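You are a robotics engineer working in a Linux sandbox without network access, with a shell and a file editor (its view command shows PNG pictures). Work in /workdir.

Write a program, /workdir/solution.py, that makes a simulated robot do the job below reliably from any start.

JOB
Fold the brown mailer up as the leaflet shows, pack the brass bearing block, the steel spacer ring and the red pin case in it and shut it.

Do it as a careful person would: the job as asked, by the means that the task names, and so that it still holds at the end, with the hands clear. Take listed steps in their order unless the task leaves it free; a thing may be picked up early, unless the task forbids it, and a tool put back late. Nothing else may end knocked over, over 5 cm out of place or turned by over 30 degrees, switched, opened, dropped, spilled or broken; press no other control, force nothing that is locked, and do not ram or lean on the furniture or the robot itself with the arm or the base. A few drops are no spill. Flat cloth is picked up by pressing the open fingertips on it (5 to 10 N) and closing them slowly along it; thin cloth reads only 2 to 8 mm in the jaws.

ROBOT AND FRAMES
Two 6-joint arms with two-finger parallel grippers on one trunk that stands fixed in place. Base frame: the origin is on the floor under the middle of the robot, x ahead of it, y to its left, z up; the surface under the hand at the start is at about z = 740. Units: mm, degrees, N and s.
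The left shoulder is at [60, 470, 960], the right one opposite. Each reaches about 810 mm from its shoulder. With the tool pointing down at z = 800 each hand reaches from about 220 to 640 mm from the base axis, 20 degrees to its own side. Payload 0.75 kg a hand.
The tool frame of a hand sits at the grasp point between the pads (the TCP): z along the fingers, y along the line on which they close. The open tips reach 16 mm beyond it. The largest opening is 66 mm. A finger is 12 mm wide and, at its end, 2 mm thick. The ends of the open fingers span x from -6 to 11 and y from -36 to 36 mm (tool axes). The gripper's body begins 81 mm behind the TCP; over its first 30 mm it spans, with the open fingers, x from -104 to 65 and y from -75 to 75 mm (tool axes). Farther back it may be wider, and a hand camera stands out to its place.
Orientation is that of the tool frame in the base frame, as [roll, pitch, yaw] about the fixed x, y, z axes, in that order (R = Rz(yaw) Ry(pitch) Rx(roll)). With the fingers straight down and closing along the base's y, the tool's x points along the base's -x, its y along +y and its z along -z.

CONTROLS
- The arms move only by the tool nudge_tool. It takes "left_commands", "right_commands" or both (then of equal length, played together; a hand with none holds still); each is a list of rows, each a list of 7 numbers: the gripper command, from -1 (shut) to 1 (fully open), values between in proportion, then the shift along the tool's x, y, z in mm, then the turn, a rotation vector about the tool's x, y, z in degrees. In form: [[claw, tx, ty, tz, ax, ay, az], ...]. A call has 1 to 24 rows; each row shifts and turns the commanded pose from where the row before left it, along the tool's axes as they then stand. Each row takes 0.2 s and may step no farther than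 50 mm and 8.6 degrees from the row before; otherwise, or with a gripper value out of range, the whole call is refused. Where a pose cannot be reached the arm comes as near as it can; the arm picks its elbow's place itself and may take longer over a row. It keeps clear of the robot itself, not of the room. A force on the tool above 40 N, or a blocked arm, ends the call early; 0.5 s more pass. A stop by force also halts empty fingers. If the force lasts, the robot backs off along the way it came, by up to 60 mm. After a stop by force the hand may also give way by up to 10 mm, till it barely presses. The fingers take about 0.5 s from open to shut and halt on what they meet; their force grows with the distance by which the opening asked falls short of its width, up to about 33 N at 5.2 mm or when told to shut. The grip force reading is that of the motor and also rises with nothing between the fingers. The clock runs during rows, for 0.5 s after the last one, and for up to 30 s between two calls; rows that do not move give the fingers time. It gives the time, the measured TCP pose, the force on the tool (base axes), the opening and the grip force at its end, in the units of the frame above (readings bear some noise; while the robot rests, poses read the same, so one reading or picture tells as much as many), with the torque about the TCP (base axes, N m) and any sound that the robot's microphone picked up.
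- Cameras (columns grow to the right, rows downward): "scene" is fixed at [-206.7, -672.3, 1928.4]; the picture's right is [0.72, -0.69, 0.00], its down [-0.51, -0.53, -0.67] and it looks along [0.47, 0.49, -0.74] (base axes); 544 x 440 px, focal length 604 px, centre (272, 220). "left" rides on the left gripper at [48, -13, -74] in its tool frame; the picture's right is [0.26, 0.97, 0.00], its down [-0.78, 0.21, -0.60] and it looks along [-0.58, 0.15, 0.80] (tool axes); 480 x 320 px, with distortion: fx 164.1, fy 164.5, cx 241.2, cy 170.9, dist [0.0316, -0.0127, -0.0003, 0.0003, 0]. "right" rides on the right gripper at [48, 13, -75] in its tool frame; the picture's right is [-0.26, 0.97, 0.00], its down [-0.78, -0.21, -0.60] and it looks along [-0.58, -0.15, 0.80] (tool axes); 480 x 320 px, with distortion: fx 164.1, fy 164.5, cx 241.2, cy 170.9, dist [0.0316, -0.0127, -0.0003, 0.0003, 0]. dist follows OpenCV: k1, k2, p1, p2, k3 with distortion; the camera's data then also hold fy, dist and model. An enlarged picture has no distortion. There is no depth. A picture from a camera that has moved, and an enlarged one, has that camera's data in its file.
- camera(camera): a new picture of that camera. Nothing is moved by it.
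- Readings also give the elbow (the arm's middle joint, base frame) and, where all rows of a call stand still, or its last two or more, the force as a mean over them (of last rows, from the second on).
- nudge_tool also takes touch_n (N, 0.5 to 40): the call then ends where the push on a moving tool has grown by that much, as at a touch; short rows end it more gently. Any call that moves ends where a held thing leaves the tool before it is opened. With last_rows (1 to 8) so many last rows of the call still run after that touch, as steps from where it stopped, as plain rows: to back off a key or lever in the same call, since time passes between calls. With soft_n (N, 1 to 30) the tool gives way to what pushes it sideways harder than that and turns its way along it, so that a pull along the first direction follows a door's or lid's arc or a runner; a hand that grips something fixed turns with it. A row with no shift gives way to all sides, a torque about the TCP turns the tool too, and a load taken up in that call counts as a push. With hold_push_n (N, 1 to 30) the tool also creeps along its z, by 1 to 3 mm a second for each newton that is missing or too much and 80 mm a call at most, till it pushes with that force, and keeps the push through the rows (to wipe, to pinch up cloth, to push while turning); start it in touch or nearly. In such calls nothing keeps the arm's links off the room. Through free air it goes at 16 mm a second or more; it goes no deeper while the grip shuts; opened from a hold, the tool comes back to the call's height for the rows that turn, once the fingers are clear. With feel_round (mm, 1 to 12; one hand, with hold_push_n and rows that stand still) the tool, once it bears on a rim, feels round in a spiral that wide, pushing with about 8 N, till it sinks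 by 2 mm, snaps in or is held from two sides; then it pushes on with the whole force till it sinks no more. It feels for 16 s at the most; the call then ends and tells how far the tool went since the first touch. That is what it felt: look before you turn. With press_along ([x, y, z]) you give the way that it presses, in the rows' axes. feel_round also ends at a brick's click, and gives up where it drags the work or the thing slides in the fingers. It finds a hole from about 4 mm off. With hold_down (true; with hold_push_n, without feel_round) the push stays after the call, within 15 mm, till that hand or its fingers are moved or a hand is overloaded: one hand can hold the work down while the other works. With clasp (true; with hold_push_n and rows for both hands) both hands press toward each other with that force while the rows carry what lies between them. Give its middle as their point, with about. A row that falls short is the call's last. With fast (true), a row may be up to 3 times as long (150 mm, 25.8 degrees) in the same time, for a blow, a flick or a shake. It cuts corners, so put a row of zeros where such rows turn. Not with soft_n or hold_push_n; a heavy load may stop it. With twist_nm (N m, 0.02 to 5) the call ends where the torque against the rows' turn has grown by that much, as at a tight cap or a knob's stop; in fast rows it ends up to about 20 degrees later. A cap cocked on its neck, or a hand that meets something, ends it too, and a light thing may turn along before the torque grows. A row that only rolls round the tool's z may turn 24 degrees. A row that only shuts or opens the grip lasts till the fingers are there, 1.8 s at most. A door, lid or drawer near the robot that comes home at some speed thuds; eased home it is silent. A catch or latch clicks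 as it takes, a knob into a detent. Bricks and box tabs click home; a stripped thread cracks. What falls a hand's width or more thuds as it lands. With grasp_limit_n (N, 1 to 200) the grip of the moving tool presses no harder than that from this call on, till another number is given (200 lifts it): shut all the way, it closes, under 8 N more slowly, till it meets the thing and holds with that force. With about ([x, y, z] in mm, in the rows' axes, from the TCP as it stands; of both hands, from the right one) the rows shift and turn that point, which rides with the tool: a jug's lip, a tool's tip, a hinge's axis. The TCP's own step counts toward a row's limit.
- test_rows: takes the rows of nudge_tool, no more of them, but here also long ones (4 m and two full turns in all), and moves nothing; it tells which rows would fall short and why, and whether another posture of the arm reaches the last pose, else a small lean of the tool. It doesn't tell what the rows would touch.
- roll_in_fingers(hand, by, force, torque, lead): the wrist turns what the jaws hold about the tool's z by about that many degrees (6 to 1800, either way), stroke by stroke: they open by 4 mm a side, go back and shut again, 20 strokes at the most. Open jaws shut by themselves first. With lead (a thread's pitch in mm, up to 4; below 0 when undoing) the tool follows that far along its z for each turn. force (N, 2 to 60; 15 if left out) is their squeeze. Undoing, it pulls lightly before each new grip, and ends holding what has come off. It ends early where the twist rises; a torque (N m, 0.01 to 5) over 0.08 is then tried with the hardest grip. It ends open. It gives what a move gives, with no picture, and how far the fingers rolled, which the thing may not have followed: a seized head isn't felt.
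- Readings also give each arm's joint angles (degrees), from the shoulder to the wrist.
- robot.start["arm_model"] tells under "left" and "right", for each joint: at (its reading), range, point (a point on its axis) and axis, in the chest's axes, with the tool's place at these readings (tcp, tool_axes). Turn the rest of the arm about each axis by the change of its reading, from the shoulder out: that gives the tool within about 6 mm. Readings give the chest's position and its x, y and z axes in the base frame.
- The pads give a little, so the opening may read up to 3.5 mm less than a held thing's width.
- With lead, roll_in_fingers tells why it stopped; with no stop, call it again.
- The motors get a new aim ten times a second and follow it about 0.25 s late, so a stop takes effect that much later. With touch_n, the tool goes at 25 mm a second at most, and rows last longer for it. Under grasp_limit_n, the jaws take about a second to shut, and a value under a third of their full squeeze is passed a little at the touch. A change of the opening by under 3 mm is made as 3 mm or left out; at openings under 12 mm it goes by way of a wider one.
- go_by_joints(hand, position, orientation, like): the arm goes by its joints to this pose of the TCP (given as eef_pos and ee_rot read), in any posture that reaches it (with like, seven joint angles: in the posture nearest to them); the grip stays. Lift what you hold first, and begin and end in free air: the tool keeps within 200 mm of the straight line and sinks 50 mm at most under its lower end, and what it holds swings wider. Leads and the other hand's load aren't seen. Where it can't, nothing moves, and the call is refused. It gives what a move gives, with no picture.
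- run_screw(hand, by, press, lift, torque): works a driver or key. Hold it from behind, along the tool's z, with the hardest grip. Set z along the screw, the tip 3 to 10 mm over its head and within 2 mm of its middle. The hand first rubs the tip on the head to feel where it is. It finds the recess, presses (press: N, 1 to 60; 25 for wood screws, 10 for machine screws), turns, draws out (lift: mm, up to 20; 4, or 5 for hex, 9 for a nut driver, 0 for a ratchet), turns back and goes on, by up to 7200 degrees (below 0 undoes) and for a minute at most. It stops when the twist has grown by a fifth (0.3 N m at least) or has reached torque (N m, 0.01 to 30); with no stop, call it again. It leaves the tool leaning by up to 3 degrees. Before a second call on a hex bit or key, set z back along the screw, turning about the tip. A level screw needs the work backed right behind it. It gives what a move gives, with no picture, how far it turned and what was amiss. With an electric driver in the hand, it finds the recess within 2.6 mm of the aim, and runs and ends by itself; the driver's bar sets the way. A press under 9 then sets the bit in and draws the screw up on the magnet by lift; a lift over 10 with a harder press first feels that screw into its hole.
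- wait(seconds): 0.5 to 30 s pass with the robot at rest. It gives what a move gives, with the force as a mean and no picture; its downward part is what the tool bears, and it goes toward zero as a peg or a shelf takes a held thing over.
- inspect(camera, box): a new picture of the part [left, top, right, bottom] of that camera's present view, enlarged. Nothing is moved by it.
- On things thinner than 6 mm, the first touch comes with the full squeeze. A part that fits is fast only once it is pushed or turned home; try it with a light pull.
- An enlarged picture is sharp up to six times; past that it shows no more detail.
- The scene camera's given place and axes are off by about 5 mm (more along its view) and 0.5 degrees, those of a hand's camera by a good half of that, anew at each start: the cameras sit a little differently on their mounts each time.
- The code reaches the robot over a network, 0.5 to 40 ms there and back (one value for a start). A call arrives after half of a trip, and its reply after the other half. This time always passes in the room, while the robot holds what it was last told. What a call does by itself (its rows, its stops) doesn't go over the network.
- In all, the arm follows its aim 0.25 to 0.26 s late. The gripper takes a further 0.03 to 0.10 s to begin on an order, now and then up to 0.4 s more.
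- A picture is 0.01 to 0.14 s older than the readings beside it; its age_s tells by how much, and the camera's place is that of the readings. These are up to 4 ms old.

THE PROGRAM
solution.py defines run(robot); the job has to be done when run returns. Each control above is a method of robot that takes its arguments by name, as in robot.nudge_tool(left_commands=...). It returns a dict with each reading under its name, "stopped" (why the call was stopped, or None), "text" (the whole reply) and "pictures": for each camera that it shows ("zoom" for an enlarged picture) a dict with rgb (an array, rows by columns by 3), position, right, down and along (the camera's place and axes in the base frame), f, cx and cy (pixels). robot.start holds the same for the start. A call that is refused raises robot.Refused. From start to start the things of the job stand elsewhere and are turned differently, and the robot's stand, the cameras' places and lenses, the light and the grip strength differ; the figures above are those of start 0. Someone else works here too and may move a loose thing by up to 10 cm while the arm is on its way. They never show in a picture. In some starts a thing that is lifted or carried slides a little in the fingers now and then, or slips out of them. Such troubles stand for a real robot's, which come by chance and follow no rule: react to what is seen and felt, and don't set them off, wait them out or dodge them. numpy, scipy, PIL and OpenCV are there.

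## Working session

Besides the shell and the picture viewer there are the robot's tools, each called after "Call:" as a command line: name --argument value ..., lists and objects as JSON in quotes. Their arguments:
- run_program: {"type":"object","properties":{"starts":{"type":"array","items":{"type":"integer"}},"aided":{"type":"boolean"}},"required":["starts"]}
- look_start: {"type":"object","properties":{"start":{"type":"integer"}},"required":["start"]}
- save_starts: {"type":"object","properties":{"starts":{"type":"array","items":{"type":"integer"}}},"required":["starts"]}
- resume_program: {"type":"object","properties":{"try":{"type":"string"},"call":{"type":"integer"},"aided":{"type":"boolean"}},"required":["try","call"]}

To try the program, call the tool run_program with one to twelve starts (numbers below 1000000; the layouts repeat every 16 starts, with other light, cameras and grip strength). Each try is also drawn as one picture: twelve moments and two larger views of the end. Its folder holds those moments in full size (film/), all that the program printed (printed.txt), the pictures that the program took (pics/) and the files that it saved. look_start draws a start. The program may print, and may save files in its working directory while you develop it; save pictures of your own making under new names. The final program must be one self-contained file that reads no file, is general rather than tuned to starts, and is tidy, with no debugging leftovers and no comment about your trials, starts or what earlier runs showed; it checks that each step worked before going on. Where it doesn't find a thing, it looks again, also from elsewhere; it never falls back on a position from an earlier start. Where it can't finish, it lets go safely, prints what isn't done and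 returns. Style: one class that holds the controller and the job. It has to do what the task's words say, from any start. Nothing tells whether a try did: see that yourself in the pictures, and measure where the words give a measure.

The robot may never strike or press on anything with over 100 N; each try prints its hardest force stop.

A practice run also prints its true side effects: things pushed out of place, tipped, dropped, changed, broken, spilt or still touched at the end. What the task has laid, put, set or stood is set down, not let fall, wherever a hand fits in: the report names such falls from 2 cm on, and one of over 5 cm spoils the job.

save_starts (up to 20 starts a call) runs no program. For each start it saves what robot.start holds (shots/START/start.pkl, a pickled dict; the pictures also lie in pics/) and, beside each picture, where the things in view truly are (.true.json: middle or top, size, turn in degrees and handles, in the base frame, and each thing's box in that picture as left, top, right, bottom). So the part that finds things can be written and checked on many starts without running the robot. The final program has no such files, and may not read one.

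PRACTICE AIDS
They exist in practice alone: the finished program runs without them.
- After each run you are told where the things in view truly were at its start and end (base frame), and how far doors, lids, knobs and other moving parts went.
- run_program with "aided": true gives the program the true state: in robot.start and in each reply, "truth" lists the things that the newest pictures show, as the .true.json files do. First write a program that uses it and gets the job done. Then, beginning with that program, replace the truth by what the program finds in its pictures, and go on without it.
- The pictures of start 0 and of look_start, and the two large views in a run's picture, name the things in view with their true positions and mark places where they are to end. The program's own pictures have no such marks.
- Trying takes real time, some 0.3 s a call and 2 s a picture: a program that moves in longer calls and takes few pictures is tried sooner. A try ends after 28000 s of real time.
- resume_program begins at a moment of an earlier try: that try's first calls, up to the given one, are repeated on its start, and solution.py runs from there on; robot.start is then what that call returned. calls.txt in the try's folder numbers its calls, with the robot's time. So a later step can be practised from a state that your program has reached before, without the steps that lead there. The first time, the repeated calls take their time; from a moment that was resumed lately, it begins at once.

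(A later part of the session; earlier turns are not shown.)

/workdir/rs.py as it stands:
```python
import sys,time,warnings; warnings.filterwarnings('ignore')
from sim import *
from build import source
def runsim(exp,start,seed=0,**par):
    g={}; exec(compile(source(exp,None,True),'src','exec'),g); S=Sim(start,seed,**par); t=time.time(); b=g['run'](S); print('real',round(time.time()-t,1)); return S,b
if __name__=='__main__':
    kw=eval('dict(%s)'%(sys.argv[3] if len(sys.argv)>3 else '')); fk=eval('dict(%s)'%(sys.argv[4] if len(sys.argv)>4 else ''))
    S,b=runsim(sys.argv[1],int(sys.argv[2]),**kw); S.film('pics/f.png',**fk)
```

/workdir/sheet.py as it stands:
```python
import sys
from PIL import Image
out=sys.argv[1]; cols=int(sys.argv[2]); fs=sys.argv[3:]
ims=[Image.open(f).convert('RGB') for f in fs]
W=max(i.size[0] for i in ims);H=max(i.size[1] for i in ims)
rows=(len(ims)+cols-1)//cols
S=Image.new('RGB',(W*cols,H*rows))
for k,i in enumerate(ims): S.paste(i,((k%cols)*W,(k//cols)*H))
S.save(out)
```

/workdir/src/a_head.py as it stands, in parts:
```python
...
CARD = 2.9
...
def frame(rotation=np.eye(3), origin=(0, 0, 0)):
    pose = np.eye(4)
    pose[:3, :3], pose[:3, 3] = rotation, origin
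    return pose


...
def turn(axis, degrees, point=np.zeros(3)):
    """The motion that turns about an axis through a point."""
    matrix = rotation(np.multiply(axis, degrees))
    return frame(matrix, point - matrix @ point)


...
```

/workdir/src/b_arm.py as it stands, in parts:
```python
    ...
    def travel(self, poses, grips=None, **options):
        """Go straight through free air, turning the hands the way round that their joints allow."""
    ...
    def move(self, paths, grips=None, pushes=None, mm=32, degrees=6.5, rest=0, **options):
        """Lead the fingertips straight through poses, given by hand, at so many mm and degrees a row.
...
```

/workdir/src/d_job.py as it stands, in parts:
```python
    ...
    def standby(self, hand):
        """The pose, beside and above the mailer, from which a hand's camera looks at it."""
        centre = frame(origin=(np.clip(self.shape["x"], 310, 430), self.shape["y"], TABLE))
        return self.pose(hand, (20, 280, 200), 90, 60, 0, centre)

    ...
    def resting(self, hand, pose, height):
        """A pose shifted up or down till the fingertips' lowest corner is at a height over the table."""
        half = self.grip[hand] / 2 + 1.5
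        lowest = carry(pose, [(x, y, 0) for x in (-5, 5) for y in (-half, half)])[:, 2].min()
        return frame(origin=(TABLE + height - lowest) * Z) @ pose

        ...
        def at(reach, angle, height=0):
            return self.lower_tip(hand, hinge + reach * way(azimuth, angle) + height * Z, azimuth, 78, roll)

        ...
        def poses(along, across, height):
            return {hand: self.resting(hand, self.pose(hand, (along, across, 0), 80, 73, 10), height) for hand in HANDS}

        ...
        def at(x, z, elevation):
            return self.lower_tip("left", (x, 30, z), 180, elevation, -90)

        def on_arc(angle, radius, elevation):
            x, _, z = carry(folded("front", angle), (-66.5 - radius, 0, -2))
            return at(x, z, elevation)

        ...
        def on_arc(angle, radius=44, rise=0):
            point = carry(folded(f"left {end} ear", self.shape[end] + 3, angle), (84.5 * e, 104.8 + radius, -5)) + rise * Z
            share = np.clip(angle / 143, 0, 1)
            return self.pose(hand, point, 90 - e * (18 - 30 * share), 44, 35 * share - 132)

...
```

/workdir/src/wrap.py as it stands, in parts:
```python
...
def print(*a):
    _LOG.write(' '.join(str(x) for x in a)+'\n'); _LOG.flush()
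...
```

```bash
cd /workdir && cat src/d_job.py src/wrap.py dev/x3.py build.py last.sh
```

```text
    # ------------------------------------------------------- basic handlings

    def standby(self, hand):
        """The pose, beside and above the mailer, from which a hand's camera looks at it."""
        centre = frame(origin=(np.clip(self.shape["x"], 310, 430), self.shape["y"], TABLE))
        return self.pose(hand, (20, 280, 200), 90, 60, 0, centre)

    def retire(self, *hands):
        self.travel({hand: self.standby(hand) for hand in hands}, dict.fromkeys(hands, 66))

    def look(self, **spreads):
        """Stand back and measure the mailer's place and the named hinges."""
        self.retire(*HANDS)
        return self.glance(*HANDS, **spreads)

    def glance(self, *hands, **spreads):
        """Measure the mailer from where the hands are."""
        return self.fit_mailer([self.view("scene", carry(self.box, (60, 0, 30)))] + [self.view(hand) for hand in hands], **spreads)

    def survey(self):
        """Find the flat blank, and use it to gauge the arms and the cameras."""
        for hand in HANDS:
            self.swing(hand, self.pose(hand, (320, 480, 1020), 90, 90, 90, np.eye(4)))
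        found = self.search_blank(self.view("scene"))
        if not found:
            raise Trouble("the blank is not to be seen")
        self.shape.update(found)
        views = [self.view("scene", carry(self.box, (80, 0, 0)), 310)]
        self.fit_mailer(views)
        centre = frame(origin=(max(self.shape["x"], 290), self.shape["y"], TABLE))
        for stance in (((70, 210, 170), 90, 81, 90), ((160, 150, 120), 60, 39, 110), ((30, 210, 110), 90, 39, 90),
                       ((90, 170, 130), 90, 57, 0), ((70, 150, 140), 153, 64, -106)):
            self.move({hand: self.pose(hand, *stance, centre) for hand in HANDS}, rest=1)
            views += [self.view(hand) for hand in HANDS]
        self.calibrate(views)

    def resting(self, hand, pose, height):
        """A pose shifted up or down till the fingertips' lowest corner is at a height over the table."""
        half = self.grip[hand] / 2 + 1.5
        lowest = carry(pose, [(x, y, 0) for x in (-5, 5) for y in (-half, half)])[:, 2].min()
        return frame(origin=(TABLE + height - lowest) * Z) @ pose

    def lower_tip(self, hand, *stance):
        """The pose with the lower of the open fingers' tips at a point."""
        pose = self.pose(hand, *stance)
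        return pose @ frame(origin=34 * np.sign(pose[2, 1]) * Y)

    def hold(self, hand, x, y, elevation, roll, press=12, above=70):
        """Press the mailer down with the shut fingertips, from the hand's own side."""
        self.grip[hand] = 0
        pose = self.pose(hand, (x, y, 0), 90, elevation, roll)
        self.travel({hand: self.resting(hand, pose, CARD + above)})
        self.move({hand: self.resting(hand, pose, CARD + 8)})
        self.move({hand: self.resting(hand, pose, CARD - 0.5)}, mm=5)
        for _ in range(4):
            spot = frame(origin=(self.where(hand) - self.aim[hand])[2, 3] * Z) @ self.aim[hand]
            self.move({hand: spot}, pushes={hand: -press * Z})
            if (spot - self.where(hand))[2, 3] < 0.15 * press:
                break

    def pry(self, hand, hinge, azimuth, radius, angle, force, roll, above=60):
        """Break the crease of a flap that lies flat: press a pad on its edge and lift it by friction."""
        def at(reach, angle, height=0):
            return self.lower_tip(hand, hinge + reach * way(azimuth, angle) + height * Z, azimuth, 78, roll)

        def inward(angle):
            return -way(azimuth, angle, SIDE[hand])

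        self.travel({hand: at(radius + 16, 0, above)}, {hand: 66})
        self.move({hand: at(radius + 13, 0, 7)})
        self.settle(hand, within=2)
        self.move({hand: [at(radius + 13, 0, -1), at(radius - 2, 0, -1), at(radius - 2, 0)]},
                  pushes={hand: [-3 * Z, -2 * Z + 4 * inward(0), -Z + force * inward(0)]}, mm=3.5)
        self.show('edge', hand)
        angles = np.linspace(0, angle, 6)[1:]
        self.move({hand: [at(radius - 2, a) for a in angles]}, pushes={hand: [1.5 * Z + force * inward(a) for a in angles]}, mm=4)
        self.show('pried', hand)
        self.move({hand: [at(radius, angle), at(radius + 20, angle - 4)]})

    def let_go(self, *hands, height=60):
        self.move({hand: [self.aim[hand], self.shifted(hand, height * Z)] for hand in hands})

    def withdraw(self, hand, distance):
        """Ease off, and draw a hand back along its fingers."""
        self.move({hand: [self.aim[hand], self.shifted(hand, 6 * Z), self.shifted(hand, 6 * Z) @ frame(origin=-distance * Z)]})

    def slide(self, x, y, yaw):
        """Slide the flat blank to a place, caged by shut fingertips in the notches between back ears and wings."""
        def poses(along, across, height):
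            return {hand: self.resting(hand, self.pose(hand, (along, across, 0), 80, 73, 10), height) for hand in HANDS}

        self.grip = dict.fromkeys(HANDS, 0)
        self.travel(poses(148, 138, 60))
        self.move(poses(148, 138, 8))
        self.settle(*HANDS, within=1.5)
        self.move(poses(148, 138, -1), mm=4)
        self.move(poses(142.5, 113, -1), mm=5)
        self.show('in', *HANDS)
        start = dict(self.shape)
        for share in np.linspace(0, 1, 5)[1:]:
            self.shape.update(x=start["x"] + min(1, 2 * share) * (x - start["x"]), y=start["y"] + share * (y - start["y"]),
                              yaw=start["yaw"] + share * (yaw - start["yaw"]))
            self.move(poses(142.5, 113, -1), mm=10, degrees=3)
        self.move({hand: [poses(145, 125, 4)[hand], poses(146, 132, 60)[hand]] for hand in HANDS})

    # ------------------------------------------------------------------- job

    def raise_back(self):
        """Lift the back wall by the left wing, take hold of the lid and bend the wall right over, so that it stays up."""
        def arc(angle):
            return self.box @ folded("back", angle)

        def under(y, z, elevation, angle=0):
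            return arc(angle) @ np.linalg.inv(self.box) @ self.lower_tip("left", (218, y, z), 90, elevation, -90)

        def pinch(angle, y=80):
            return self.pose("left", (214, y, CARD / 2), 80, 0, -90, arc(angle))

        self.hold("right", 215, 5, 60, 90)
        self.pry("left", np.array([218, 97.3, 0]), 90, 63.7, 33, 7.5, 90)
        self.let_go(*HANDS, height=40)
        self.hold("right", -12, 94, 44, 90, above=30)
        self.travel({"left": under(185, 90, 50)})
        self.move({"left": under(185, 40, 38)})
        self.glance("left", **{"left wing": 8})
        self.move({"left": [under(172, 6, 38), under(155, 4.5, 38), under(124, 4.5, 38)]}, mm=8)
        self.move({"left": [under(120, -1, 34, 8), under(105, -1, 25, 16), under(90, -1, 15, 28)]}, mm=12)
        self.show('28', *HANDS)
        self.move({"left": [under(80, -1, 8, 40)] + [pinch(angle) for angle in (65, 85, 103)]})
        self.move({}, {"left": 0}, rest=5, grasp_limit_n=15)
        self.show('pinch', *HANDS)
        self.move({"left": [pinch(90), pinch(76)]})
        self.withdraw("right", 130)
        self.shape.update(x=462, y=15, yaw=6)
        self.move({"left": pinch(76)}, mm=16)
        self.shape.update(x=457)
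        self.move({"left": [pinch(angle) for angle in (85, 100, 115, 130, 147)]})
        self.show('147', 'left')
        self.call("wait", seconds=7)
        self.move({"left": [pinch(angle) for angle in (130, 115, 100, 82)]})
        self.move({}, {"left": 50}, rest=2, grasp_limit_n=200)
        self.move({"left": pinch(82, 200)})
        self.shape.update(back=80, x=448, y=5, yaw=0)

    def raise_front(self):
        """Lift the front wall by its edge and bend it right over the floor, so that it stays nearly upright."""
        def at(x, z, elevation):
            return self.lower_tip("left", (x, 30, z), 180, elevation, -90)

        def on_arc(angle, radius, elevation):
            x, _, z = carry(folded("front", angle), (-66.5 - radius, 0, -2))
            return at(x, z, elevation)

        self.hold("right", -8, 38, 65, 0, press=14, above=90)
        self.glance("left")
        self.pry("left", np.array([-66.5, 15, 0]), 180, 73.3, 36, 11, -90, above=110)
        self.move({"left": at(-148, 30, 47)})
        self.let_go("right", height=40)
        self.hold("right", 28, 94, 44, 90, above=40)
        self.glance("left", front=8)
        self.move({"left": [at(-146, 4.5, 47), at(-122, 4.5, 47)]}, mm=8)
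        self.show('scoop', *HANDS)
        sweep = ((25, 54, 47), (50, 54, 50), (80, 54, 55), (110, 54, 58), (130, 54, 62), (150, 54, 62))
        self.move({"left": [on_arc(*step) for step in sweep]}, mm=9, pushes={"left": [1.5 * way(0, 90 - step[0]) for step in sweep]})
        self.show('148', *HANDS)
        self.snap(200)
        self.call("wait", seconds=7)
        self.move({"left": [on_arc(120, 54, 60), on_arc(90, 54, 55), on_arc(62, 58, 55), on_arc(55, 130, 70)]}, mm=16)
        self.withdraw("right", 130)
        self.shape["front"] = 80

    def clamp_front(self, hand):
        """Pinch the front wall from above and bear down on it, to steady the mailer for the other hand."""
        def at(radius):
            return self.pose(hand, (-66.5 - radius, 52, CARD / 2), 152, 0, 90, self.box @ folded("front", self.shape["front"] + 4))

        self.travel({hand: at(150)}, {hand: 40})
        self.move({hand: at(54)}, mm=20)
        self.move({}, {hand: 0}, rest=4, grasp_limit_n=20)
        self.move({hand: self.where(hand)}, pushes={hand: -9 * Z})
        self.show('clamp', hand)

    def unclamp(self, hand):
        self.move({hand: self.aim[hand]})
        self.move({}, {hand: 30}, rest=2)
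        self.move({hand: self.shifted(hand, (-12, 0, 90))})

    def fold_ear(self, hand, end):
        """Bend an ear right round into the box and keep it there, so that it stays nearly square."""
        e = {"front": -1, "back": 1}[end]

        def on_arc(angle, radius=44, rise=0):
            point = carry(folded(f"left {end} ear", self.shape[end] + 3, angle), (84.5 * e, 104.8 + radius, -5)) + rise * Z
            share = np.clip(angle / 143, 0, 1)
            return self.pose(hand, point, 90 - e * (18 - 30 * share), 44, 35 * share - 132)

        self.travel({hand: on_arc(-10, 120, 60)}, {hand: 0})
        self.move({hand: [on_arc(-15, 85), on_arc(-22, 48)]})
        self.move({hand: [on_arc(angle) for angle in (10, 40, 70, 100, 125, 150)]}, mm=12)
        self.show(end + ' ear', hand)
        self.call("wait", seconds=5)
        self.move({hand: [on_arc(120), on_arc(85), on_arc(55, 60), on_arc(25, 110, 50)]})
        self.shape[f"{hand} {end} ear"] = 78

    def raise_side(self, hand):
        """Lift a side flap by its end and stand it up against the ears."""
        def on_arc(angle, radius, elevation):
            return self.lower_tip(hand, carry(folded("left outer", angle), (-12, 108.3 + radius, -1)), 90, elevation, -90)

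        self.pry(hand, np.array([-5, 108.3, 0]), 90, 151, 36, 5, 90)
        self.let_go(hand, height=30)
        self.travel({hand: self.lower_tip(hand, (-12, 285, 70), 90, 45, -90)})
        self.glance(hand, **{hand + " outer": 8, hand + " top": 4})
        self.move({hand: [self.lower_tip(hand, (-12, y, z), 90, 38, -90) for y, z in ((285, 20), (272, 6), (255, 4.5), (226, 4.5))]}, mm=10)
        self.show('scoop', hand)
        self.move({hand: [on_arc(angle, 118, 38) for angle in (20, 40, 60, 80, 100)]}, mm=16)
        self.show('up', hand)
        self.snap(200)
        self.call("wait", seconds=3)
        self.move({hand: [on_arc(75, 118, 38), on_arc(50, 120, 38), on_arc(30, 130, 38), on_arc(25, 195, 38)]})
        self.shape[hand + " outer"] = 48

    def roll_side(self, hand):
        """Roll the inner wall over the ears with one finger, while the other backs the outer wall, and squeeze it home."""
        def on_inner(outer, fold, radius, elevation, off=2):
            point = carry(folded("left inner", outer, min(fold, 90), max(fold - 90, 0)), (-22, 188.1 + radius, -off))
            return self.pose(hand, point + 34 * way(90, elevation - 90), 90, elevation, -90)

        outer, fold = self.shape[hand + " outer"], self.shape[hand + " top"] + self.shape[hand + " inner"]
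        self.move({hand: [on_inner(outer, fold, 110, 50, 25), on_inner(outer, fold, 50, 50, 22)]}, {hand: 66})
        self.move({hand: [on_inner((outer + 92) / 2, fold, 48, 52), on_inner(92, fold + 10, 48, 60), on_inner(92, 50, 52, 75), on_inner(92, 85, 56, 88)]}, mm=14)
        self.show('flat', hand)
        squeeze = ((66, 68), (64, 54), (52, 38), (34, 26), (20, 23))
        self.move({hand: [self.pose(hand, (-22, 110.5 - opening / 2, z), 90, 90, -90) for opening, z in squeeze]},
                  {hand: [opening for opening, _ in squeeze]}, mm=5)
        self.show('rolled', hand)
        self.snap(150)
        self.move({hand: self.pose(hand, (-22, 105, 23), 90, 90, -90)}, {hand: 0}, rest=5, grasp_limit_n=20)
        self.show('shut', hand)
        self.move({}, {hand: 30}, rest=2)
        self.move({hand: self.shifted(hand, 90 * Z)})
        self.shape.update({f"{hand} {name}": 90 for name in ("outer", "top", "inner", "front ear", "back ear")}, front=89, back=89)


import pickle, sys, traceback
np.set_printoptions(precision=1,suppress=True,linewidth=250)
_LOG=open('log.txt','w') if not REPLICA else sys.stdout
def print(*a):
    _LOG.write(' '.join(str(x) for x in a)+'\n'); _LOG.flush()
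TRUE={'front wall':'front','back wall':'back','lid':'lid','tuck flap':'tuck'}
SHORT={'front':'F','back':'B','lid':'lid','tuck':'tk'}
for _s in HANDS:
    for _n,_m,_k in (('outer wall','outer','O'),('wall top','top','T'),('inner wall','inner','I'),('front ear','front ear','fe'),('back ear','back ear','be'),('lid wing','wing','w')):
        TRUE[_s+' '+_n]=_s+' '+_m; SHORT[_s+' '+_m]=_s[0]+_k
class Dev(Packer):
    VERB=1
    def __init__(s,robot):
        key=(round(robot.start.get('time',-1),1),)+tuple(np.round(robot.start.get('left_eef_pos',[0])))
        s.marks={}; s.views=[]
        if STATES:
            k=min(STATES,key=lambda k:np.abs(np.array(k[1:])-key[1:]).sum()+abs(k[0]-key[0])); s.__dict__.update(pickle.loads(STATES[k])); s.robot=robot; s.now=robot.start
            s.overview['rgb']=np.zeros(s.overview['rgb'],np.uint8)
            if 'push' not in s.__dict__: s.push={h:np.zeros(3) for h in HANDS}; s.strain={h:np.zeros(6) for h in HANDS}
        else:
            s.n=0; s.true={}; s.things={}; s.tch={}; s.tilt=0; s.miss=0; s.stage='start'; super().__init__(robot); s.note(robot.start)
    def note(s,r):
        for k,v in r.get('touched',{}).items(): s.tch[k]=max(v,s.tch.get(k,0))
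        for t in r.get('truth') or []:
            n=t['name']
            if n=='brown mailer': s.true.update(x=t['centre'][0],y=t['centre'][1],yaw=(t['yaw']+90+180)%360-180); s.tilt=t['tilt']; s.lift=t['centre'][2]-741.4
            elif n.startswith('brown mailer ') and 'now' in t: s.true[TRUE[n[13:]]]=t['now']
            elif 'centre' in t: s.things[n]=t
        if r.get('stopped'): print('STOPPED',r['stopped'][:150])
        if s.VERB>2 and 'left_eef_pos' in r: print('TEXT',{k:v for k,v in r.items() if not k.startswith(('left_','right_','truth','pictures','chest','text'))},r['text'][:r['text'].find('left_eef_pos')][:600])
        for k in r:
            if not k.startswith(('left_','right_','truth','pictures','chest','text','time','stopped','touched','arm_model','taken')) and 'times;' not in k and 'joints allow' not in k: print('   NOTE',s.n,k,str(r[k])[:150])
    def note_miss(s,hand,miss): s.miss=max(s.miss,miss)
    def call(s,c,**a):
        r=super().call(c,**a); s.n+=1; s.note(r); return r
    def mark(s,name):
        s.call('wait',seconds=.5); s.stage=name
        if REPLICA: print('MARK',name,s.n); return
        d={k:v for k,v in s.__dict__.items() if k not in ('robot','marks','now','views')}; d['overview']=dict(d['overview'],rgb=d['overview']['rgb'].shape)
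        s.marks[name]=(s.n,(round(s.now['time'],1),)+tuple(float(v) for v in np.round(s.now['left_eef_pos'])),pickle.dumps(d)); pickle.dump(s.marks,open('marks.pkl','wb')); print('MARK',name,s.n,'t',s.now['time'])
    def fmt(s,d): return ' '.join(f'{SHORT[k]}{d[k]:.0f}' for k in HINGES if abs(d.get(k,0))>1.5)
    def show(s,tag,*hands):
        o=f'{s.n:3d} {tag:9s}'; B=np.linalg.inv(s.box)
        for h in hands:
            p=carry(B,s.where(h)[:3,3]); o+=f" {h[0]}{p.round().astype(int)} e{p-carry(B,s.aim[h][:3,3])} f{np.round(B[:3,:3]@s.now[h+'_contact_force']).astype(int)}".replace('  ',' ').replace('[ ','[')
            if s.VERB>1 or REPLICA: o+=f" q{s.read_angles(h).round().astype(int)}".replace('  ',' ').replace('  ',' ').replace('[ ','[')
        if 'x' in s.true:
            c=carry(B,[s.true['x'],s.true['y'],0]); o+=f" box({c[0]:.0f},{c[1]:.0f},{s.true['yaw']-s.shape['yaw']:.0f})"+(f' tilt{s.tilt:.0f}' if s.tilt>1.5 else '')+' '+s.fmt(s.true)
        if s.miss>1: o+=f' MISS{s.miss:.0f}'
        if s.tch: o+='\n        '+' '.join(f"{k[0][0]}{k[0][k[0].find('_'):]}>{k[1]}:{v:.1f}" for k,v in s.tch.items())
        s.tch={}; s.miss=0; print(o)
    def snap(s,half=200,at=(0,0,40)):
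        if not REPLICA: s.view('scene',carry(s.box,at),half)
    def peek(s,*cams):
        if not REPLICA:
            for c in cams: s.call('camera',camera=c)
    def fit_mailer(s,views,**k):
        d=super().fit_mailer(views,**k)
        print(f'{s.n:3d} fit',' '.join(f"{SHORT.get(n,n)} {s.shape[n]:.0f}({s.shape[n]-s.true.get(n,np.nan):+.0f}~{d[n]:.0f})" for n in d)); return d
    if REPLICA:
        def survey(s): s.shape.update(s.true); s.retire(*HANDS)
        def glance(s,*a,**k): s.shape.update(s.true); return {n:.1 for n in s.shape}
        def look(s,*a,**k):
            s.retire(*HANDS); s.shape.update(s.true); return {n:.1 for n in s.shape}
def run(robot):
    b=Dev(robot)
    try: experiment(b)
    except Exception: print(traceback.format_exc()[-900:])
    print('time',b.now['time'])
    return b if REPLICA else None
def experiment(b):
    if REPLICA: b.survey()
    b.peek('scene')
    if b.stage<'B' or b.stage=='start': b.raise_back(); b.show('done',*HANDS); b.look(back=8,lid=5); b.mark('B')
    if b.stage<'D': b.raise_front(); b.look(front=8,back=4); b.mark('D')
    if b.stage<'E':
      for h in ('right','left'):
        b.clamp_front(OTHER[h]); b.glance(h,front=4)
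        for e in ('front','back'): b.fold_ear(h,e); b.show('done')
        if h=='right': b.unclamp('left'); b.retire('left')
        b.retire(h); b.glance(h,front=5,back=5,**{h+' front ear':10,h+' back ear':10})
      b.mark('E')
    for h,m in (('left','F'),('right','H')):
      if b.stage<m:
        if h=='right': b.clamp_front('left'); b.glance(h)
        b.raise_side(h); b.glance(h,**{h+' outer':10,h+' top':8}); b.mark(m)
      m=chr(ord(m)+1)
      if b.stage<m:
        b.roll_side(h); b.unclamp(OTHER[h]); b.look(**{h+' outer':10}); b.show('done'); b.mark(m)
import sys,pickle,glob
PARTS=sorted(glob.glob('src/[a-y]_*.py'))
def source(exp,states=None,replica=False):
    return ''.join(open(p).read() for p in PARTS)+f'\nSTATES={states!r}\nREPLICA={replica}\n'+open('src/wrap.py').read()+open(exp).read()
if __name__=='__main__':
    st={}
    for a in sys.argv[2:]:
        r,m=a.split(':')
        for d in sorted(glob.glob(f'runs/{r}*')):
            M=pickle.load(open(d+'/marks.pkl','rb'))
            if m in M: n,k,blob=M[m]; st[k]=blob; print(d[5:],'call',n)
    open('solution.py','w').write(source(sys.argv[1],st or None))
n=$(ls runs | sort | tail -1 | cut -c1-3)
for d in runs/${n}_*; do echo "== $d"; cat $d/log.txt $d/printed.txt | cut -c1-240 | tail -${3:-200}; done
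python3 sheet.py pics/a.png ${1:-3} $(for d in runs/${n}_*; do ls $d/pics/*.png | grep -v /000_ | tail -${2:-9}; done) 2>/dev/null
```

```bash
cd /workdir && cat src/c_see.py
```

```text
    # ---------------------------------------------------------------- vision

    def view(self, camera, zoom_on=None, half=300):
        """Take a picture, free of distortion; of the scene, enlarged round a point if one is given."""
        if zoom_on is None:
            shot = self.call("camera", camera=camera)["pictures"][camera]
        else:
            whole = self.overview
            ray = np.asarray(zoom_on) - whole["position"]
            scale = whole["f"] / (ray @ whole["along"])
            middle = np.array([whole["cx"] + scale * ray @ whole["right"], whole["cy"] + scale * ray @ whole["down"]])
            size = np.array(whole["rgb"].shape[1::-1], float)
            span = size / 2 * min(1, 2 * half * scale / size[1])
            middle = np.clip(middle, span, size - span)
            shot = self.call("inspect", camera=camera, box=[*(middle - span), *(middle + span)])["pictures"]["zoom"]
        return self.develop(camera, shot)

    def develop(self, camera, shot):
        """Work out a picture's warmth (0 on the table, 1 on the card) and which pixels show which."""
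        lens = np.array([[shot["f"], 0, shot["cx"] - 0.5], [0, shot.get("fy") or shot["f"], shot["cy"] - 0.5], [0, 0, 1]])
        rgb = np.asarray(shot["rgb"], np.uint8)
        if shot.get("dist") is not None:
            rgb = cv2.undistort(rgb, lens, np.array(shot["dist"], float))
        light = np.log(cv2.GaussianBlur(rgb.astype(np.float32), (0, 0), 0.7) + 6)
        hue, lit = light[..., 0] - light[..., 2], light.max(2) > np.log(40)
        bluish = hue[lit & (hue < self.cast.get(camera, -0.3) + 0.17)]
        if bluish.size > 0.05 * hue.size or camera not in self.cast:
            self.cast[camera] = float(np.median(bluish)) if bluish.size else -0.35
        warmth = (hue - self.cast[camera]) / 0.8
        card = lit & (warmth > 0.77) & (warmth < 1.45)
        table = lit & (warmth < 0.22)
        return {"camera": camera, "lens": lens, "light": light, "warmth": warmth, "card": card, "table": table,
                "vote": card.astype(np.float32) - table,
                "given": frame(np.array([shot["right"], shot["down"], shot["along"]]).T, shot["position"]),
                "angles": self.read_angles(camera) if camera in HANDS else None}

    def eye(self, view, offset=None, mount=None):
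        """The true place of a picture's camera."""
        camera = view["camera"]
        pose = view["given"] @ nudge(self.mount[camera] if mount is None else mount)
        if camera in HANDS:
            true = view["angles"] + (self.offset[camera] if offset is None else offset)
            pose = self.chain(camera, true)[0] @ np.linalg.inv(self.chain(camera, view["angles"])[0]) @ pose
        return pose

    @staticmethod
    def project(view, eye, points):
        """Pixels and depths of points."""
        local = (points - eye[:3, 3]) @ eye[:3, :3] @ view["lens"].T
        return local[..., :2] / np.maximum(local[..., 2:], 1), local[..., 2]

    def panel_frames(self, shape):
        frames = {"floor": self.base_of(shape) @ frame(origin=CARD / 2 * Z)}
        for name in HINGES:
            parent, point, axis, _ = PANELS[name]
            frames[name] = frames[parent] @ turn(axis, shape[name], point)
        return frames

    def edges(self, shape):
        """The rims of both faces of all panels, and the rims' directions, in the base frame."""
        frames = np.array(list(self.panel_frames(shape).values()))[self.rim_panel, :3]
        middle = np.einsum("nij,nj->ni", frames[..., :3], self.rim) + frames[..., 3]
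        face = frames[..., 2] * (CARD / 2 - 0.2)
        return np.stack([middle + face, middle - face]), np.einsum("nij,nj->ni", frames[..., :3], self.rim_way)

    def silhouette(self, view, eye, rims):
        pixels, depth = self.project(view, eye, rims)
        mask = np.zeros(view["vote"].shape, np.uint8)
        pixels = np.round(pixels * 8).astype(np.int32)
        for k in range(len(PANELS)):
            seen = pixels[(depth > 20) & (self.rim_panel == k)]
            if len(seen) > 2:
                cv2.fillConvexPoly(mask, cv2.convexHull(seen), 1, cv2.LINE_8, 3)
        return mask

    def overlap(self, views, eyes, shape):
        """How well the mailer's silhouettes cover the card's colour and spare the table's."""
        rims = self.edges(shape)[0]
        return sum(float(view["vote"].ravel() @ self.silhouette(view, eye, rims).ravel()) for view, eye in zip(views, eyes))

    @staticmethod
    def climb(score, x, steps, rounds=4):
        """Raise a score by steps along each coordinate, halving them from round to round."""
        x, best = np.array(x, float), score(x)
        for level in range(rounds):
            for _ in range(8):
                before = best
                for k in np.flatnonzero(steps):
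                    for sign in (1, -1):
                        trial = x.copy()
                        trial[k] += sign * steps[k] / 2 ** level
                        value = score(trial)
                        if value > best:
                            x, best = trial, value
                            break
                if best == before:
                    break
        return x

    @staticmethod
    def find_steps(image, pixels, normals, width, inner, outer):
        """Where the image falls, from over inner to under outer, along normals near the pixels."""
        taps = np.arange(-width - 3, width + 3.01, 0.5)
        spots = pixels[:, None] + normals[:, None] * taps[:, None]
        values = map_coordinates(image, [spots[..., 1], spots[..., 0]], order=1, cval=np.nan)
        fall = np.nan_to_num(values[:, 4:-8] - values[:, 8:-4])
        fall *= (values[:, :-12] > inner) & (values[:, 12:] < outer)
        peak, rows = np.clip(fall.argmax(1), 1, fall.shape[1] - 2), np.arange(len(pixels))
        a, b, c = fall[rows, peak - 1], fall[rows, peak], fall[rows, peak + 1]
        shift = taps[6 + peak] + np.clip(0.25 * (a - c) / np.minimum(a - 2 * b + c, -1e-6), -0.3, 0.3) * (a * c > 0)
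        return (b > 0.2) & (b >= np.maximum(a, c)), pixels + normals * shift[:, None]

    def match(self, view, eye, shape, width):
        """Pair points of the mailer's silhouette with the card's edges in a picture."""
        rims, ways = self.edges(shape)
        mask = self.silhouette(view, eye, rims)
        pixels, depth = self.project(view, eye, rims)
        tangent = self.project(view, eye, rims[0] + ways)[0] - pixels[0]
        normals = unit(tangent[:, ::-1] * (1, -1) + 1e-9)
        inside = [map_coordinates(mask, (pixels.mean(0) + reach * normals).T[::-1], order=0, cval=2)
                  for sign in (1, -1) for reach in [sign * (2 + np.abs(((pixels[0] - pixels[1]) * normals).sum(1, keepdims=True)) / 2)]]
        index = np.flatnonzero((inside[0] + inside[1] == 1) & (depth.min(0) > 30))
        normals = normals[index] * np.where(inside[0][index], -1, 1)[:, None]
        face = (((pixels[1] - pixels[0])[index] * normals).sum(1) > 0).astype(int)
        found, spots = self.find_steps(view["warmth"], pixels[face, index], normals, width, 0.72, 0.3)
        return face[found], index[found], spots[found], normals[found]

    def refine(self, views, build, x, mean, spread, widths):
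        """Fit the numbers x, from which build makes the cameras' places and the mailer's shape, to the edges.

        Gives the numbers, their standard deviations and the count of edge points that fit.
        """
        for width in widths:
            eyes, shape = build(x)
            pairs = [self.match(view, eye, shape, width) for view, eye in zip(views, eyes)]

            def misses(x):
                eyes, shape = build(x)
                rims = self.edges(shape)[0]
                return np.concatenate([((self.project(view, eye, rims[face, index])[0] - spots) * normals).sum(1)
                                       for view, eye, (face, index, spots, normals) in zip(views, eyes, pairs)])

            for _ in range(3):
                miss = misses(x)
                slopes = np.array([misses(x + step) - miss for step in np.eye(len(x)) * 0.02]).T / 0.02
                weight = 0.5 / (1 + (miss / (width / 3.5)) ** 2) ** 2
                normal = slopes.T * weight @ slopes + np.diag(spread ** -2.0)
                x = x - np.linalg.solve(normal, slopes.T @ (weight * miss) + (x - mean) / spread ** 2)
        return x, np.sqrt(np.diag(np.linalg.inv(normal))), int((np.abs(miss) < 1).sum())

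    def search_blank(self, view):
        """Where the flat blank lies in a picture of the whole table."""
        cell, reach = 4, 360
        grid = np.stack(np.meshgrid(np.arange(-300, 1200, cell), np.arange(-900, 900, cell), indexing="ij"), -1)
        pixels = self.project(view, self.eye(view), np.dstack([grid, np.full(grid.shape[:2], TABLE)]))[0]
        plan = cv2.remap(view["vote"], pixels.astype(np.float32), None, cv2.INTER_LINEAR)
        best = (0, None)
        for yaw in range(-180, 180, 4):
            stencil = np.zeros((2 * reach // cell,) * 2, np.uint8)
            for *_, outline in PANELS.values():
                corners = (np.array(outline) @ rotation(yaw * Z)[:2, :2].T + reach) / cell
                cv2.fillConvexPoly(stencil, np.round(corners[:, ::-1] * 8).astype(np.int32), 1, cv2.LINE_8, 3)
            _, score, _, (j, i) = cv2.minMaxLoc(cv2.matchTemplate(plan, stencil.astype(np.float32), cv2.TM_CCORR))
            if score > max(best[0], 0.4 * stencil.sum()):
                best = (score, dict(zip(("x", "y", "yaw"), [*(grid[i, j] + float(reach)), float(yaw)])))
        return best[1]

    def fit_mailer(self, views, **spreads):
        """Update the mailer's place and the named hinges from pictures; gives their standard deviations."""
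        spreads = {"x": 12, "y": 12, "yaw": 4} | spreads
        names, eyes = list(spreads), [self.eye(view) for view in views]
        mean, spread = np.array([self.shape[name] for name in names], float), np.array(list(spreads.values()), float)

        def build(x):
            return eyes, self.shape | dict(zip(names, x))

        x = self.climb(lambda x: self.overlap(views, *build(x)) - 8 * (((x - mean) / spread) ** 2).sum(),
                       mean, np.where(spread > 3, spread, 0), 3)
        x, doubt, count = self.refine(views, build, x, mean, spread, (7, 4, 2.5))
        if count < 40:
            raise Trouble("the mailer is not to be seen")
        self.shape.update(zip(names, x.tolist()))
        return dict(zip(names, doubt))

    def calibrate(self, views):
        """Find the joints' offsets and the cameras' errors from pictures of the flat blank."""
        def build(x, views=views):
            offset, mount = dict(zip(HANDS, x[3:15].reshape(2, 6))), dict(zip(self.mount, x[15:].reshape(3, 6)))
            return ([self.eye(view, offset.get(view["camera"]), mount[view["camera"]]) for view in views],
                    self.shape | dict(zip(("x", "y", "yaw"), x)))

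        spread = np.array([50, 50, 10] + [1, 0.5, 0.5, 2.5, 2, 4] * 2 + [4, 4, 4, 0.4, 0.4, 0.4] * 2 + [5, 5, 9, 0.5, 0.5, 0.5])
        mean = np.r_[self.shape["x"], self.shape["y"], self.shape["yaw"], np.zeros(30)]
        x = mean
        for k, hand in enumerate(HANDS):
            own, steps = [view for view in views if view["camera"] == hand], np.zeros(33)
            steps[3 + 6 * k:9 + 6 * k], steps[15 + 6 * k:18 + 6 * k] = (1, 0, 0.5, 3, 2, 4), 5
            x = self.climb(lambda x: self.overlap(own, *build(x, own)) - 50 * (((x - mean) / spread) ** 2).sum(), x, steps, 2)
        x, _, count = self.refine(views, build, x, mean, spread, (14, 9, 5, 3, 2))
        if count < 60 * len(views):
            raise Trouble("the blank's outline does not fit the pictures")
        self.offset, self.mount = dict(zip(HANDS, x[3:15].reshape(2, 6))), dict(zip(self.mount, x[15:].reshape(3, 6)))
        self.shape.update(zip(("x", "y", "yaw"), x.tolist()))
        for hand in HANDS:
            self.tip[hand] = TIP + self.find_fingertips([view for view in views if view["camera"] == hand])
            self.goal[hand] = self.read_angles(hand) + self.offset[hand]
            self.aim[hand] = self.where(hand)

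    def find_fingertips(self, views):
        """How far the open fingertips lie off their nominal place, as their hand's camera sees them."""
        view, hand = views[0], views[0]["camera"]
        dark = -np.max([view["light"].max(2) for view in views], 0)
        eye = np.linalg.inv(self.chain(hand, view["angles"] + self.offset[hand])[0]) @ self.eye(view)
        points, outward = [], []
        for sign, outline in zip((SIDE[hand], -SIDE[hand]), FINGER_ENDS):
            rim, ways = along_outline(outline, 1, closed=False)
            points.append(rim * (1, sign, 1) + TIP[2] * Z)
            outward.append(np.cross(ways, Z) * (1, sign, 1))
        points, outward, shift = np.vstack(points), np.vstack(outward), self.mount[hand][:3] @ eye[:3, :3].T / 2
        for width in (12, 7, 4, 2):
            pixels = self.project(view, eye, points + shift)[0]
            tangent = self.project(view, eye, points + shift + np.cross(Z, outward))[0] - pixels
            normals = unit(tangent[:, ::-1] * (1, -1))
            normals *= np.sign((normals * (self.project(view, eye, points + shift + outward)[0] - pixels)).sum(1))[:, None]
            found, spots = self.find_steps(dark, pixels, normals, width, -np.log(60), -np.log(60))
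            shift = least_squares(lambda s: np.r_[((self.project(view, eye, points + s)[0] - spots) * normals).sum(1)[found], s / 2],
                                  shift, loss="soft_l1", f_scale=0.5).x
        return shift
```

View /workdir/start0/pics/000_scene.png

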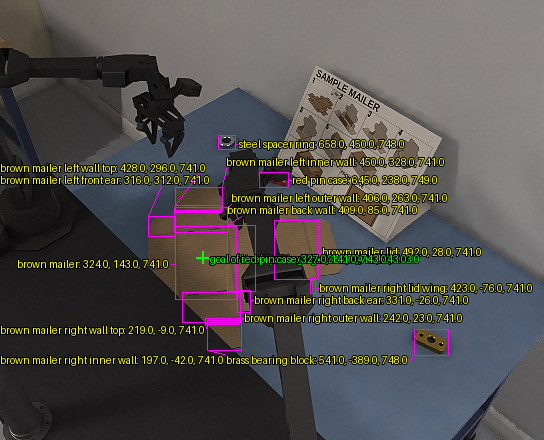

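```bash
cd /workdir && time python3 rs.py dev/x3.py 0 "at=(285,0,0),brk=.6" "az=200,el=25,half=230,calls=(30,200),n=16" | cut -c1-250
```

```text
  9 edge      l[218 128  7] e[-0.  2.6 0.3] f[-11 16 -1] q[34 52 66 12 56 28] box(0,0,-0) 
        r_fing1>lid:12.0 l_fing1>table:22.6 l_fing1>lw:9.0
 10 pried     l[219 112 47] e[0.7 -3.7 6. ] f[-3 9 -1] q[35 49 63 11 61 30] box(0,-0,-0) lw42
        l_fing1>lw:9.1 r_fing1>lid:7.8
 21 28        l[194 87 101] e[7.8 6.2 1.5] f[13 -3 -7] q[24 44 101 110 61 95] r[-12 -94  4] e[0.4 -0.5 0.6] f[0 -2 17] q[46 33 128 118 35 -67] box(1,-0,-0) tilt3 B20 lid7 lw18 rfe3 rbe2 rO3
        l_fing1>lw:3.9 r_fing1>lid:7.1 r_fing1>floor:14.1 l_fing-1>lw:2.7
 23 pinch     l[51 88 159] e[17.8 7.7 13.4] f[7 4 0] q[33 27 130 123 68 6] r[-11 -95  4] e[0.7 -0.6 0.5] f[0 -2 16] q[46 33 128 118 35 -67] box(3,-1,-2) tilt2 B92 lid12 lw5 rfe2 rbe-4 rO2
        r_fing1>floor:11.6 l_fing-1>lw:9.3 l_fing-1>lid:12.4 l_fing1>lw:3.8 l_fing1>lid:12.6
 27 147       l[-54 79 91] e[2.8 -1.2 8.8] f[4 0 9] q[31 44 120 134 75 -47] box(-11,-23,-6) B138 lid11 lbe-9 lw4 rbe-9
        l_fing1>lid:14.5 l_fing1>lw:5.1 l_fing-1>lid:10.6 l_fing-1>lw:6.0 r_fing1>floor:8.7 r_bracket>rw:4.7
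 31 done      l[76 217 151] e[1.1 -0.6 3.2] f[14 -2 -6] q[5 42 96 90 77 51] r[-174 -191 105] e[1.4 1.9 5. ] f[8 7 -8] q[31 7 142 87 39 -46] box(-2,-12,-1) B75 lw14
        l_fing1>lid:19.6 l_fing1>lw:7.7 l_fing-1>lid:10.5 l_fing-1>lw:6.0
MARK B 34
 42 edge      l[-106  16  7] e[-1.1 0.7 0.2] f[-15  6 -3] q[63 48 73 -13 54 -21] box(1,-0,-0) B75 lw13
        r_fing1>floor:8.1 r_fing-1>floor:7.9 l_fing-1>table:25.6 l_fing-1>F:11.2
 43 pried     l[-90 16 50] e[0.9 0.9 1.4] f[-12  5 -1] q[61 45 70 -12 59 -24] box(3,-0,-1) F35 B75 lw13
        l_fing-1>F:12.2 r_fing1>floor:7.0 r_fing-1>floor:7.1
 52 scoop     l[-99 29 26] e[-1.6 -0.9 -1.4] f[-7 14 6] q[72 44 90 -60 48 24] r[27 -93  3] e[0. -0.  0.1] f[-1 -1 15] q[27 48 90 71 42 -28] box(0,0,0) F15 B51 lw13
        l_fing-1>F:9.5 r_fing1>floor:12.5 r_fing-1>floor:10.5 l_rail>margin:29.1 r_bracket>rw:0.4
 53 148       l[6 29 50] e[-2.1 -1.  2.2] f[-17 20  8] q[57 49 66 -30 52 -19] r[27 -93  3] e[0.5 0.3 0.1] f[-2 -1 14] q[27 48 90 72 42 -28] box(2,1,-1) F143 B51 lfe-21 lw13 rfe-21
        l_fing-1>F:7.0 r_bracket>rw:0.1 r_fing1>floor:6.3
MARK D 58
 62 clamp     l[-69 53 54] e[-0.1 0.1 -0.3] f[-1 0 14] q[45 34 96 34 33 105] box(1,0,-0) F86 B52 lfe-9 lw13 rfe-9
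        l_fing-1>F:14.4 r_fing1>floor:5.7 r_bracket>rw:0.0 l_fing1>F:9.0
 66 front ear r[-36 -70 24] e[2.8 0.1 4.2] f[-11 -9  5] q[33 43 96 71 44 141] box(-1,1,-0) F86 B53 lfe-9 lw13 rfe142
        l_fing1>F:11.7 l_fing-1>F:11.0 r_fing1>rfe:1.8 r_fing-1>rfe:1.1
 68 done      box(-2,1,-1) F86 B53 lfe-9 lw13 rfe80
        l_fing1>F:11.8 l_fing-1>F:11.5 r_fing1>rfe:0.7
 71 back ear  r[62 -74 39] e[8. -3.8 7.4] f[-11 -11  7] q[30 44 89 75 31 156] box(-2,2,-1) F87 B46 lfe-9 lw13 rfe80 rbe143
        l_fing1>F:10.2 l_fing-1>F:11.6 r_fing-1>rbe:2.3 r_fing1>rbe:3.0
 73 done      box(-3,2,-1) F87 B46 lfe-9 lw13 rfe80 rbe82
        l_fing1>F:10.1 l_fing-1>F:11.6 r_fing1>rbe:1.5 r_fing-1>rbe:0.7
 83 clamp     r[-69 -51 60] e[-0.1 -0.2 -0.2] f[3 6 10] q[46 31 100 34 27 110] box(3,-1,0) F85 B26 lfe-9 lw13 rfe80 rbe81
        l_fing1>F:12.7 l_fing-1>F:10.5 r_fing-1>F:11.9 r_fing1>F:11.8
 87 front ear l[-37 72 19] e[2.4 2.4 -1.6] f[-13  9  5] q[33 47 88 64 49 145] box(-1,-0,0) F85 B26 lfe140 lw13 rfe80 rbe81
        r_fing1>F:10.5 r_fing-1>F:10.0 l_fing-1>lfe:1.5 l_fing1>lfe:1.0
 89 done      box(-2,-1,1) F85 B26 lfe79 lw13 rfe80 rbe81
        l_fing-1>lfe:0.6 r_fing1>F:10.7 r_fing-1>F:9.9
STOPPED force 43 in row 5
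Traceback (most recent call last):
  File "src", line 872, in run
  File "src", line 884, in experiment
  File "src", line 756, in fold_ear
  File "src", line 289, in move
Trouble: a move was stopped: force 43 in row 5

time 205.5299999993345
real 22.4
real	0m23.159s
user	0m23.221s
sys	0m0.084s
```

```bash
cd /workdir && python3 - <<'E'
import re
p='src/d_job.py'; s=open(p).read()
s=s.replace('''    def retire(self, *hands):
        self.travel({hand: self.standby(hand) for hand in hands}, dict.fromkeys(hands, 66))
''','''    def reach(self, poses, grip):
        """Go to poses by way of the standby places, where the hands have room to turn."""
        places = {hand: self.standby(hand)[:3, 3] for hand in poses}
        self.move({hand: frame(self.aim[hand][:3, :3], place) for hand, place in places.items()}, mm=42)
        self.travel({hand: frame(poses[hand][:3, :3], place) for hand, place in places.items()}, dict.fromkeys(poses, grip))
        self.move(poses, mm=42)

    def retire(self, *hands):
        self.reach({hand: self.standby(hand) for hand in hands}, 66)
''')
s=s.replace("self.travel({hand: self.resting(hand, pose, CARD + above)})","self.reach({hand: self.resting(hand, pose, CARD + above)}, 0)")
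s=s.replace("self.travel({hand: at(radius + 16, 0, above)}, {hand: 66})","self.reach({hand: at(radius + 16, 0, above)}, 66)")
s=s.replace("self.travel({hand: at(150)}, {hand: 40})","self.reach({hand: at(150)}, 40)")
s=s.replace("self.travel({hand: on_arc(-10, 120, 60)}, {hand: 0})","self.reach({hand: on_arc(-10, 120, 60)}, 0)")
s=s.replace('''self.shape.update(x=462, y=15, yaw=6)''','''self.shape.update(x=470, y=15, yaw=6)''').replace("self.shape.update(x=457)","self.shape.update(x=470)").replace("back=80, x=448,","back=80, x=460,")
s=s.replace("self.move({\"left\": at(-148, 30, 47)})","self.move({\"left\": at(-148, 30, 53)})").replace("[at(-146, 4.5, 47), at(-122, 4.5, 47)]","[at(-146, 4.5, 52), at(-122, 4.5, 48)]")
open(p,'w').write(s)
p='src/wrap.py'; s=open(p).read()
s=s.replace("""        for k,v in r.get('touched',{}).items(): s.tch[k]=max(v,s.tch.get(k,0))
""","""        for k,v in r.get('touched',{}).items():
            if '_fing' not in k[0] or k[1].startswith(('left_','right_')): print('   HIT',s.n,s.caller(),k,round(v,1))
            else: s.tch[k]=max(v,s.tch.get(k,0))
""")
s=s.replace("    def note_miss(","""    def caller(s): return '>'.join(f'{f.name}:{f.lineno}' for f in traceback.extract_stack()[:-3] if f.name not in ('<module>','run','runsim','experiment','move','call','note'))
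    def note_miss(""")
open(p,'w').write(s)
E
time python3 rs.py dev/x3.py 0 "at=(285,0,0),brk=.6" "az=200,el=25,half=230,calls=(30,200),n=16" | cut -c1-250 | tail -n +9
```

```text
   HIT 33 raise_back:698>withdraw:650 ('right_bracket', 'rw') 2.6
 35 147       l[-54 79 91] e[3.5 -0.6 8.8] f[4 0 9] q[30 45 118 132 74 -46] box(-13,-24,-8) B138 lid11 lbe-9 lw5 rbe-9
        l_fing1>lid:13.9 l_fing1>lw:5.0 l_fing-1>lid:10.6 l_fing-1>lw:6.4 r_fing1>floor:8.6
 39 done      l[77 217 151] e[1.1 -0.6 3.3] f[14 -2 -6] q[4 43 92 89 77 53] r[-186 -191 105] e[1.4 1.9 5. ] f[8 7 -8] q[31 7 142 87 39 -46] box(-4,-13,-3) B75 lw13
        l_fing1>lid:20.6 l_fing1>lw:7.9 l_fing-1>lid:10.3 l_fing-1>lw:7.2
MARK B 44
 59 edge      l[-106  16  7] e[-1.  1.  0.2] f[-15  5 -3] q[62 48 73 -13 53 -24] box(1,-0,-0) B75 lw14
        r_fing1>floor:8.2 r_fing-1>floor:7.9 l_fing-1>table:27.2 l_fing-1>F:11.7
 60 pried     l[-90 16 50] e[0.8 1.2 1. ] f[-13  5 -1] q[60 45 70 -12 59 -27] box(3,-0,-1) F35 B75 lw14
        l_fing-1>F:11.9 r_fing1>floor:7.0 r_fing-1>floor:7.2
   HIT 66 raise_front:724>hold:617>reach:571 ('right_bracket', 'rw') 1.1
 71 scoop     l[-99 29 26] e[-2. -1. -1.7] f[-7 13 6] q[70 44 91 -60 45 21] r[26 -94  3] e[-0.4 0.6 0.1] f[-1 -2 15] q[27 48 89 72 41 -27] box(0,0,0) F15 B75 lw14
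        l_fing-1>F:9.5 r_fing1>floor:12.5 r_fing-1>floor:9.8
 72 148       l[6 29 49] e[-2.6 -1.2 2. ] f[-18 20  8] q[56 50 65 -29 51 -23] r[26 -94  3] e[-0.1 1.1 0.1] f[-1 -2 14] q[27 48 89 72 41 -27] box(2,1,-1) F143 B75 lfe-21 lw14 rfe-21
        l_fing-1>F:7.2 r_fing1>floor:9.2
MARK D 79
 85 clamp     l[-69 52 54] e[-0.2 -0.1 -0.3] f[-1 0 14] q[44 35 93 35 35 103] box(1,0,0) F86 B75 lfe-9 lw14 rfe-9
        l_fing-1>F:12.9 r_fing1>floor:5.7 l_fing1>F:11.0
 91 front ear r[-36 -70 24] e[2.8 0.3 4.4] f[-11 -10  5] q[33 43 95 71 44 143] box(-1,1,-0) F86 B75 lfe-9 lw14 rfe141
        l_fing1>F:11.8 l_fing-1>F:10.5 r_fing1>rfe:1.8 r_fing-1>rfe:1.1
 93 done      box(-3,0,-1) F86 B75 lfe-9 lw14 rfe80
        l_fing1>F:10.1 l_fing-1>F:11.6 r_fing1>rfe:0.7
 98 back ear  r[57 -77 35] e[13.2 -7.2 10.2] f[-12 -13 10] q[30 44 91 78 30 154] box(-3,2,-1) F87 B54 lfe-9 lw14 rfe80 rbe143
        l_fing1>F:10.2 l_fing-1>F:11.6 r_fing-1>rbe:1.8 r_fing1>rbe:8.9
100 done      box(-3,3,-1) F87 B58 lfe-9 lw13 rfe79 rbe82
        l_fing1>F:9.3 l_fing-1>F:11.6 r_fing1>rbe:3.9 r_fing-1>rbe:0.5
116 clamp     r[-69 -51 60] e[-0.1 -0.2 -0.2] f[3 6 10] q[46 32 99 32 28 113] box(3,-1,0) F85 B56 lfe-9 lw13 rfe79 rbe81
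        l_fing1>F:10.1 l_fing-1>F:13.4 r_fing-1>F:11.7 r_fing1>F:10.6
122 front ear l[-37 72 19] e[2.5 2.4 -1.5] f[-14  8  5] q[31 49 84 61 52 147] box(-1,-0,1) F85 B56 lfe140 lw13 rfe79 rbe81
        r_fing1>F:10.4 r_fing-1>F:9.2 l_fing-1>lfe:1.2 l_fing1>lfe:1.0
124 done      box(-3,-1,1) F85 B56 lfe79 lw13 rfe79 rbe81
        l_fing-1>lfe:0.8 r_fing1>F:11.1 r_fing-1>F:16.9
STOPPED force 45 in row 1
Traceback (most recent call last):
  File "src", line 882, in run
  File "src", line 894, in experiment
  File "src", line 763, in fold_ear
  File "src", line 289, in move
Trouble: a move was stopped: force 45 in row 1

time 249.20999999912925
real 26.4
real	0m27.315s
user	0m27.303s
sys	0m0.120s
```

```bash
cd /workdir && python3 rs.py dev/x3.py 0 "at=(285,0,0),brk=.6" "az=230,el=50,half=170,calls=(97,98),n=12" > /dev/null
```

```text
(no output)
```

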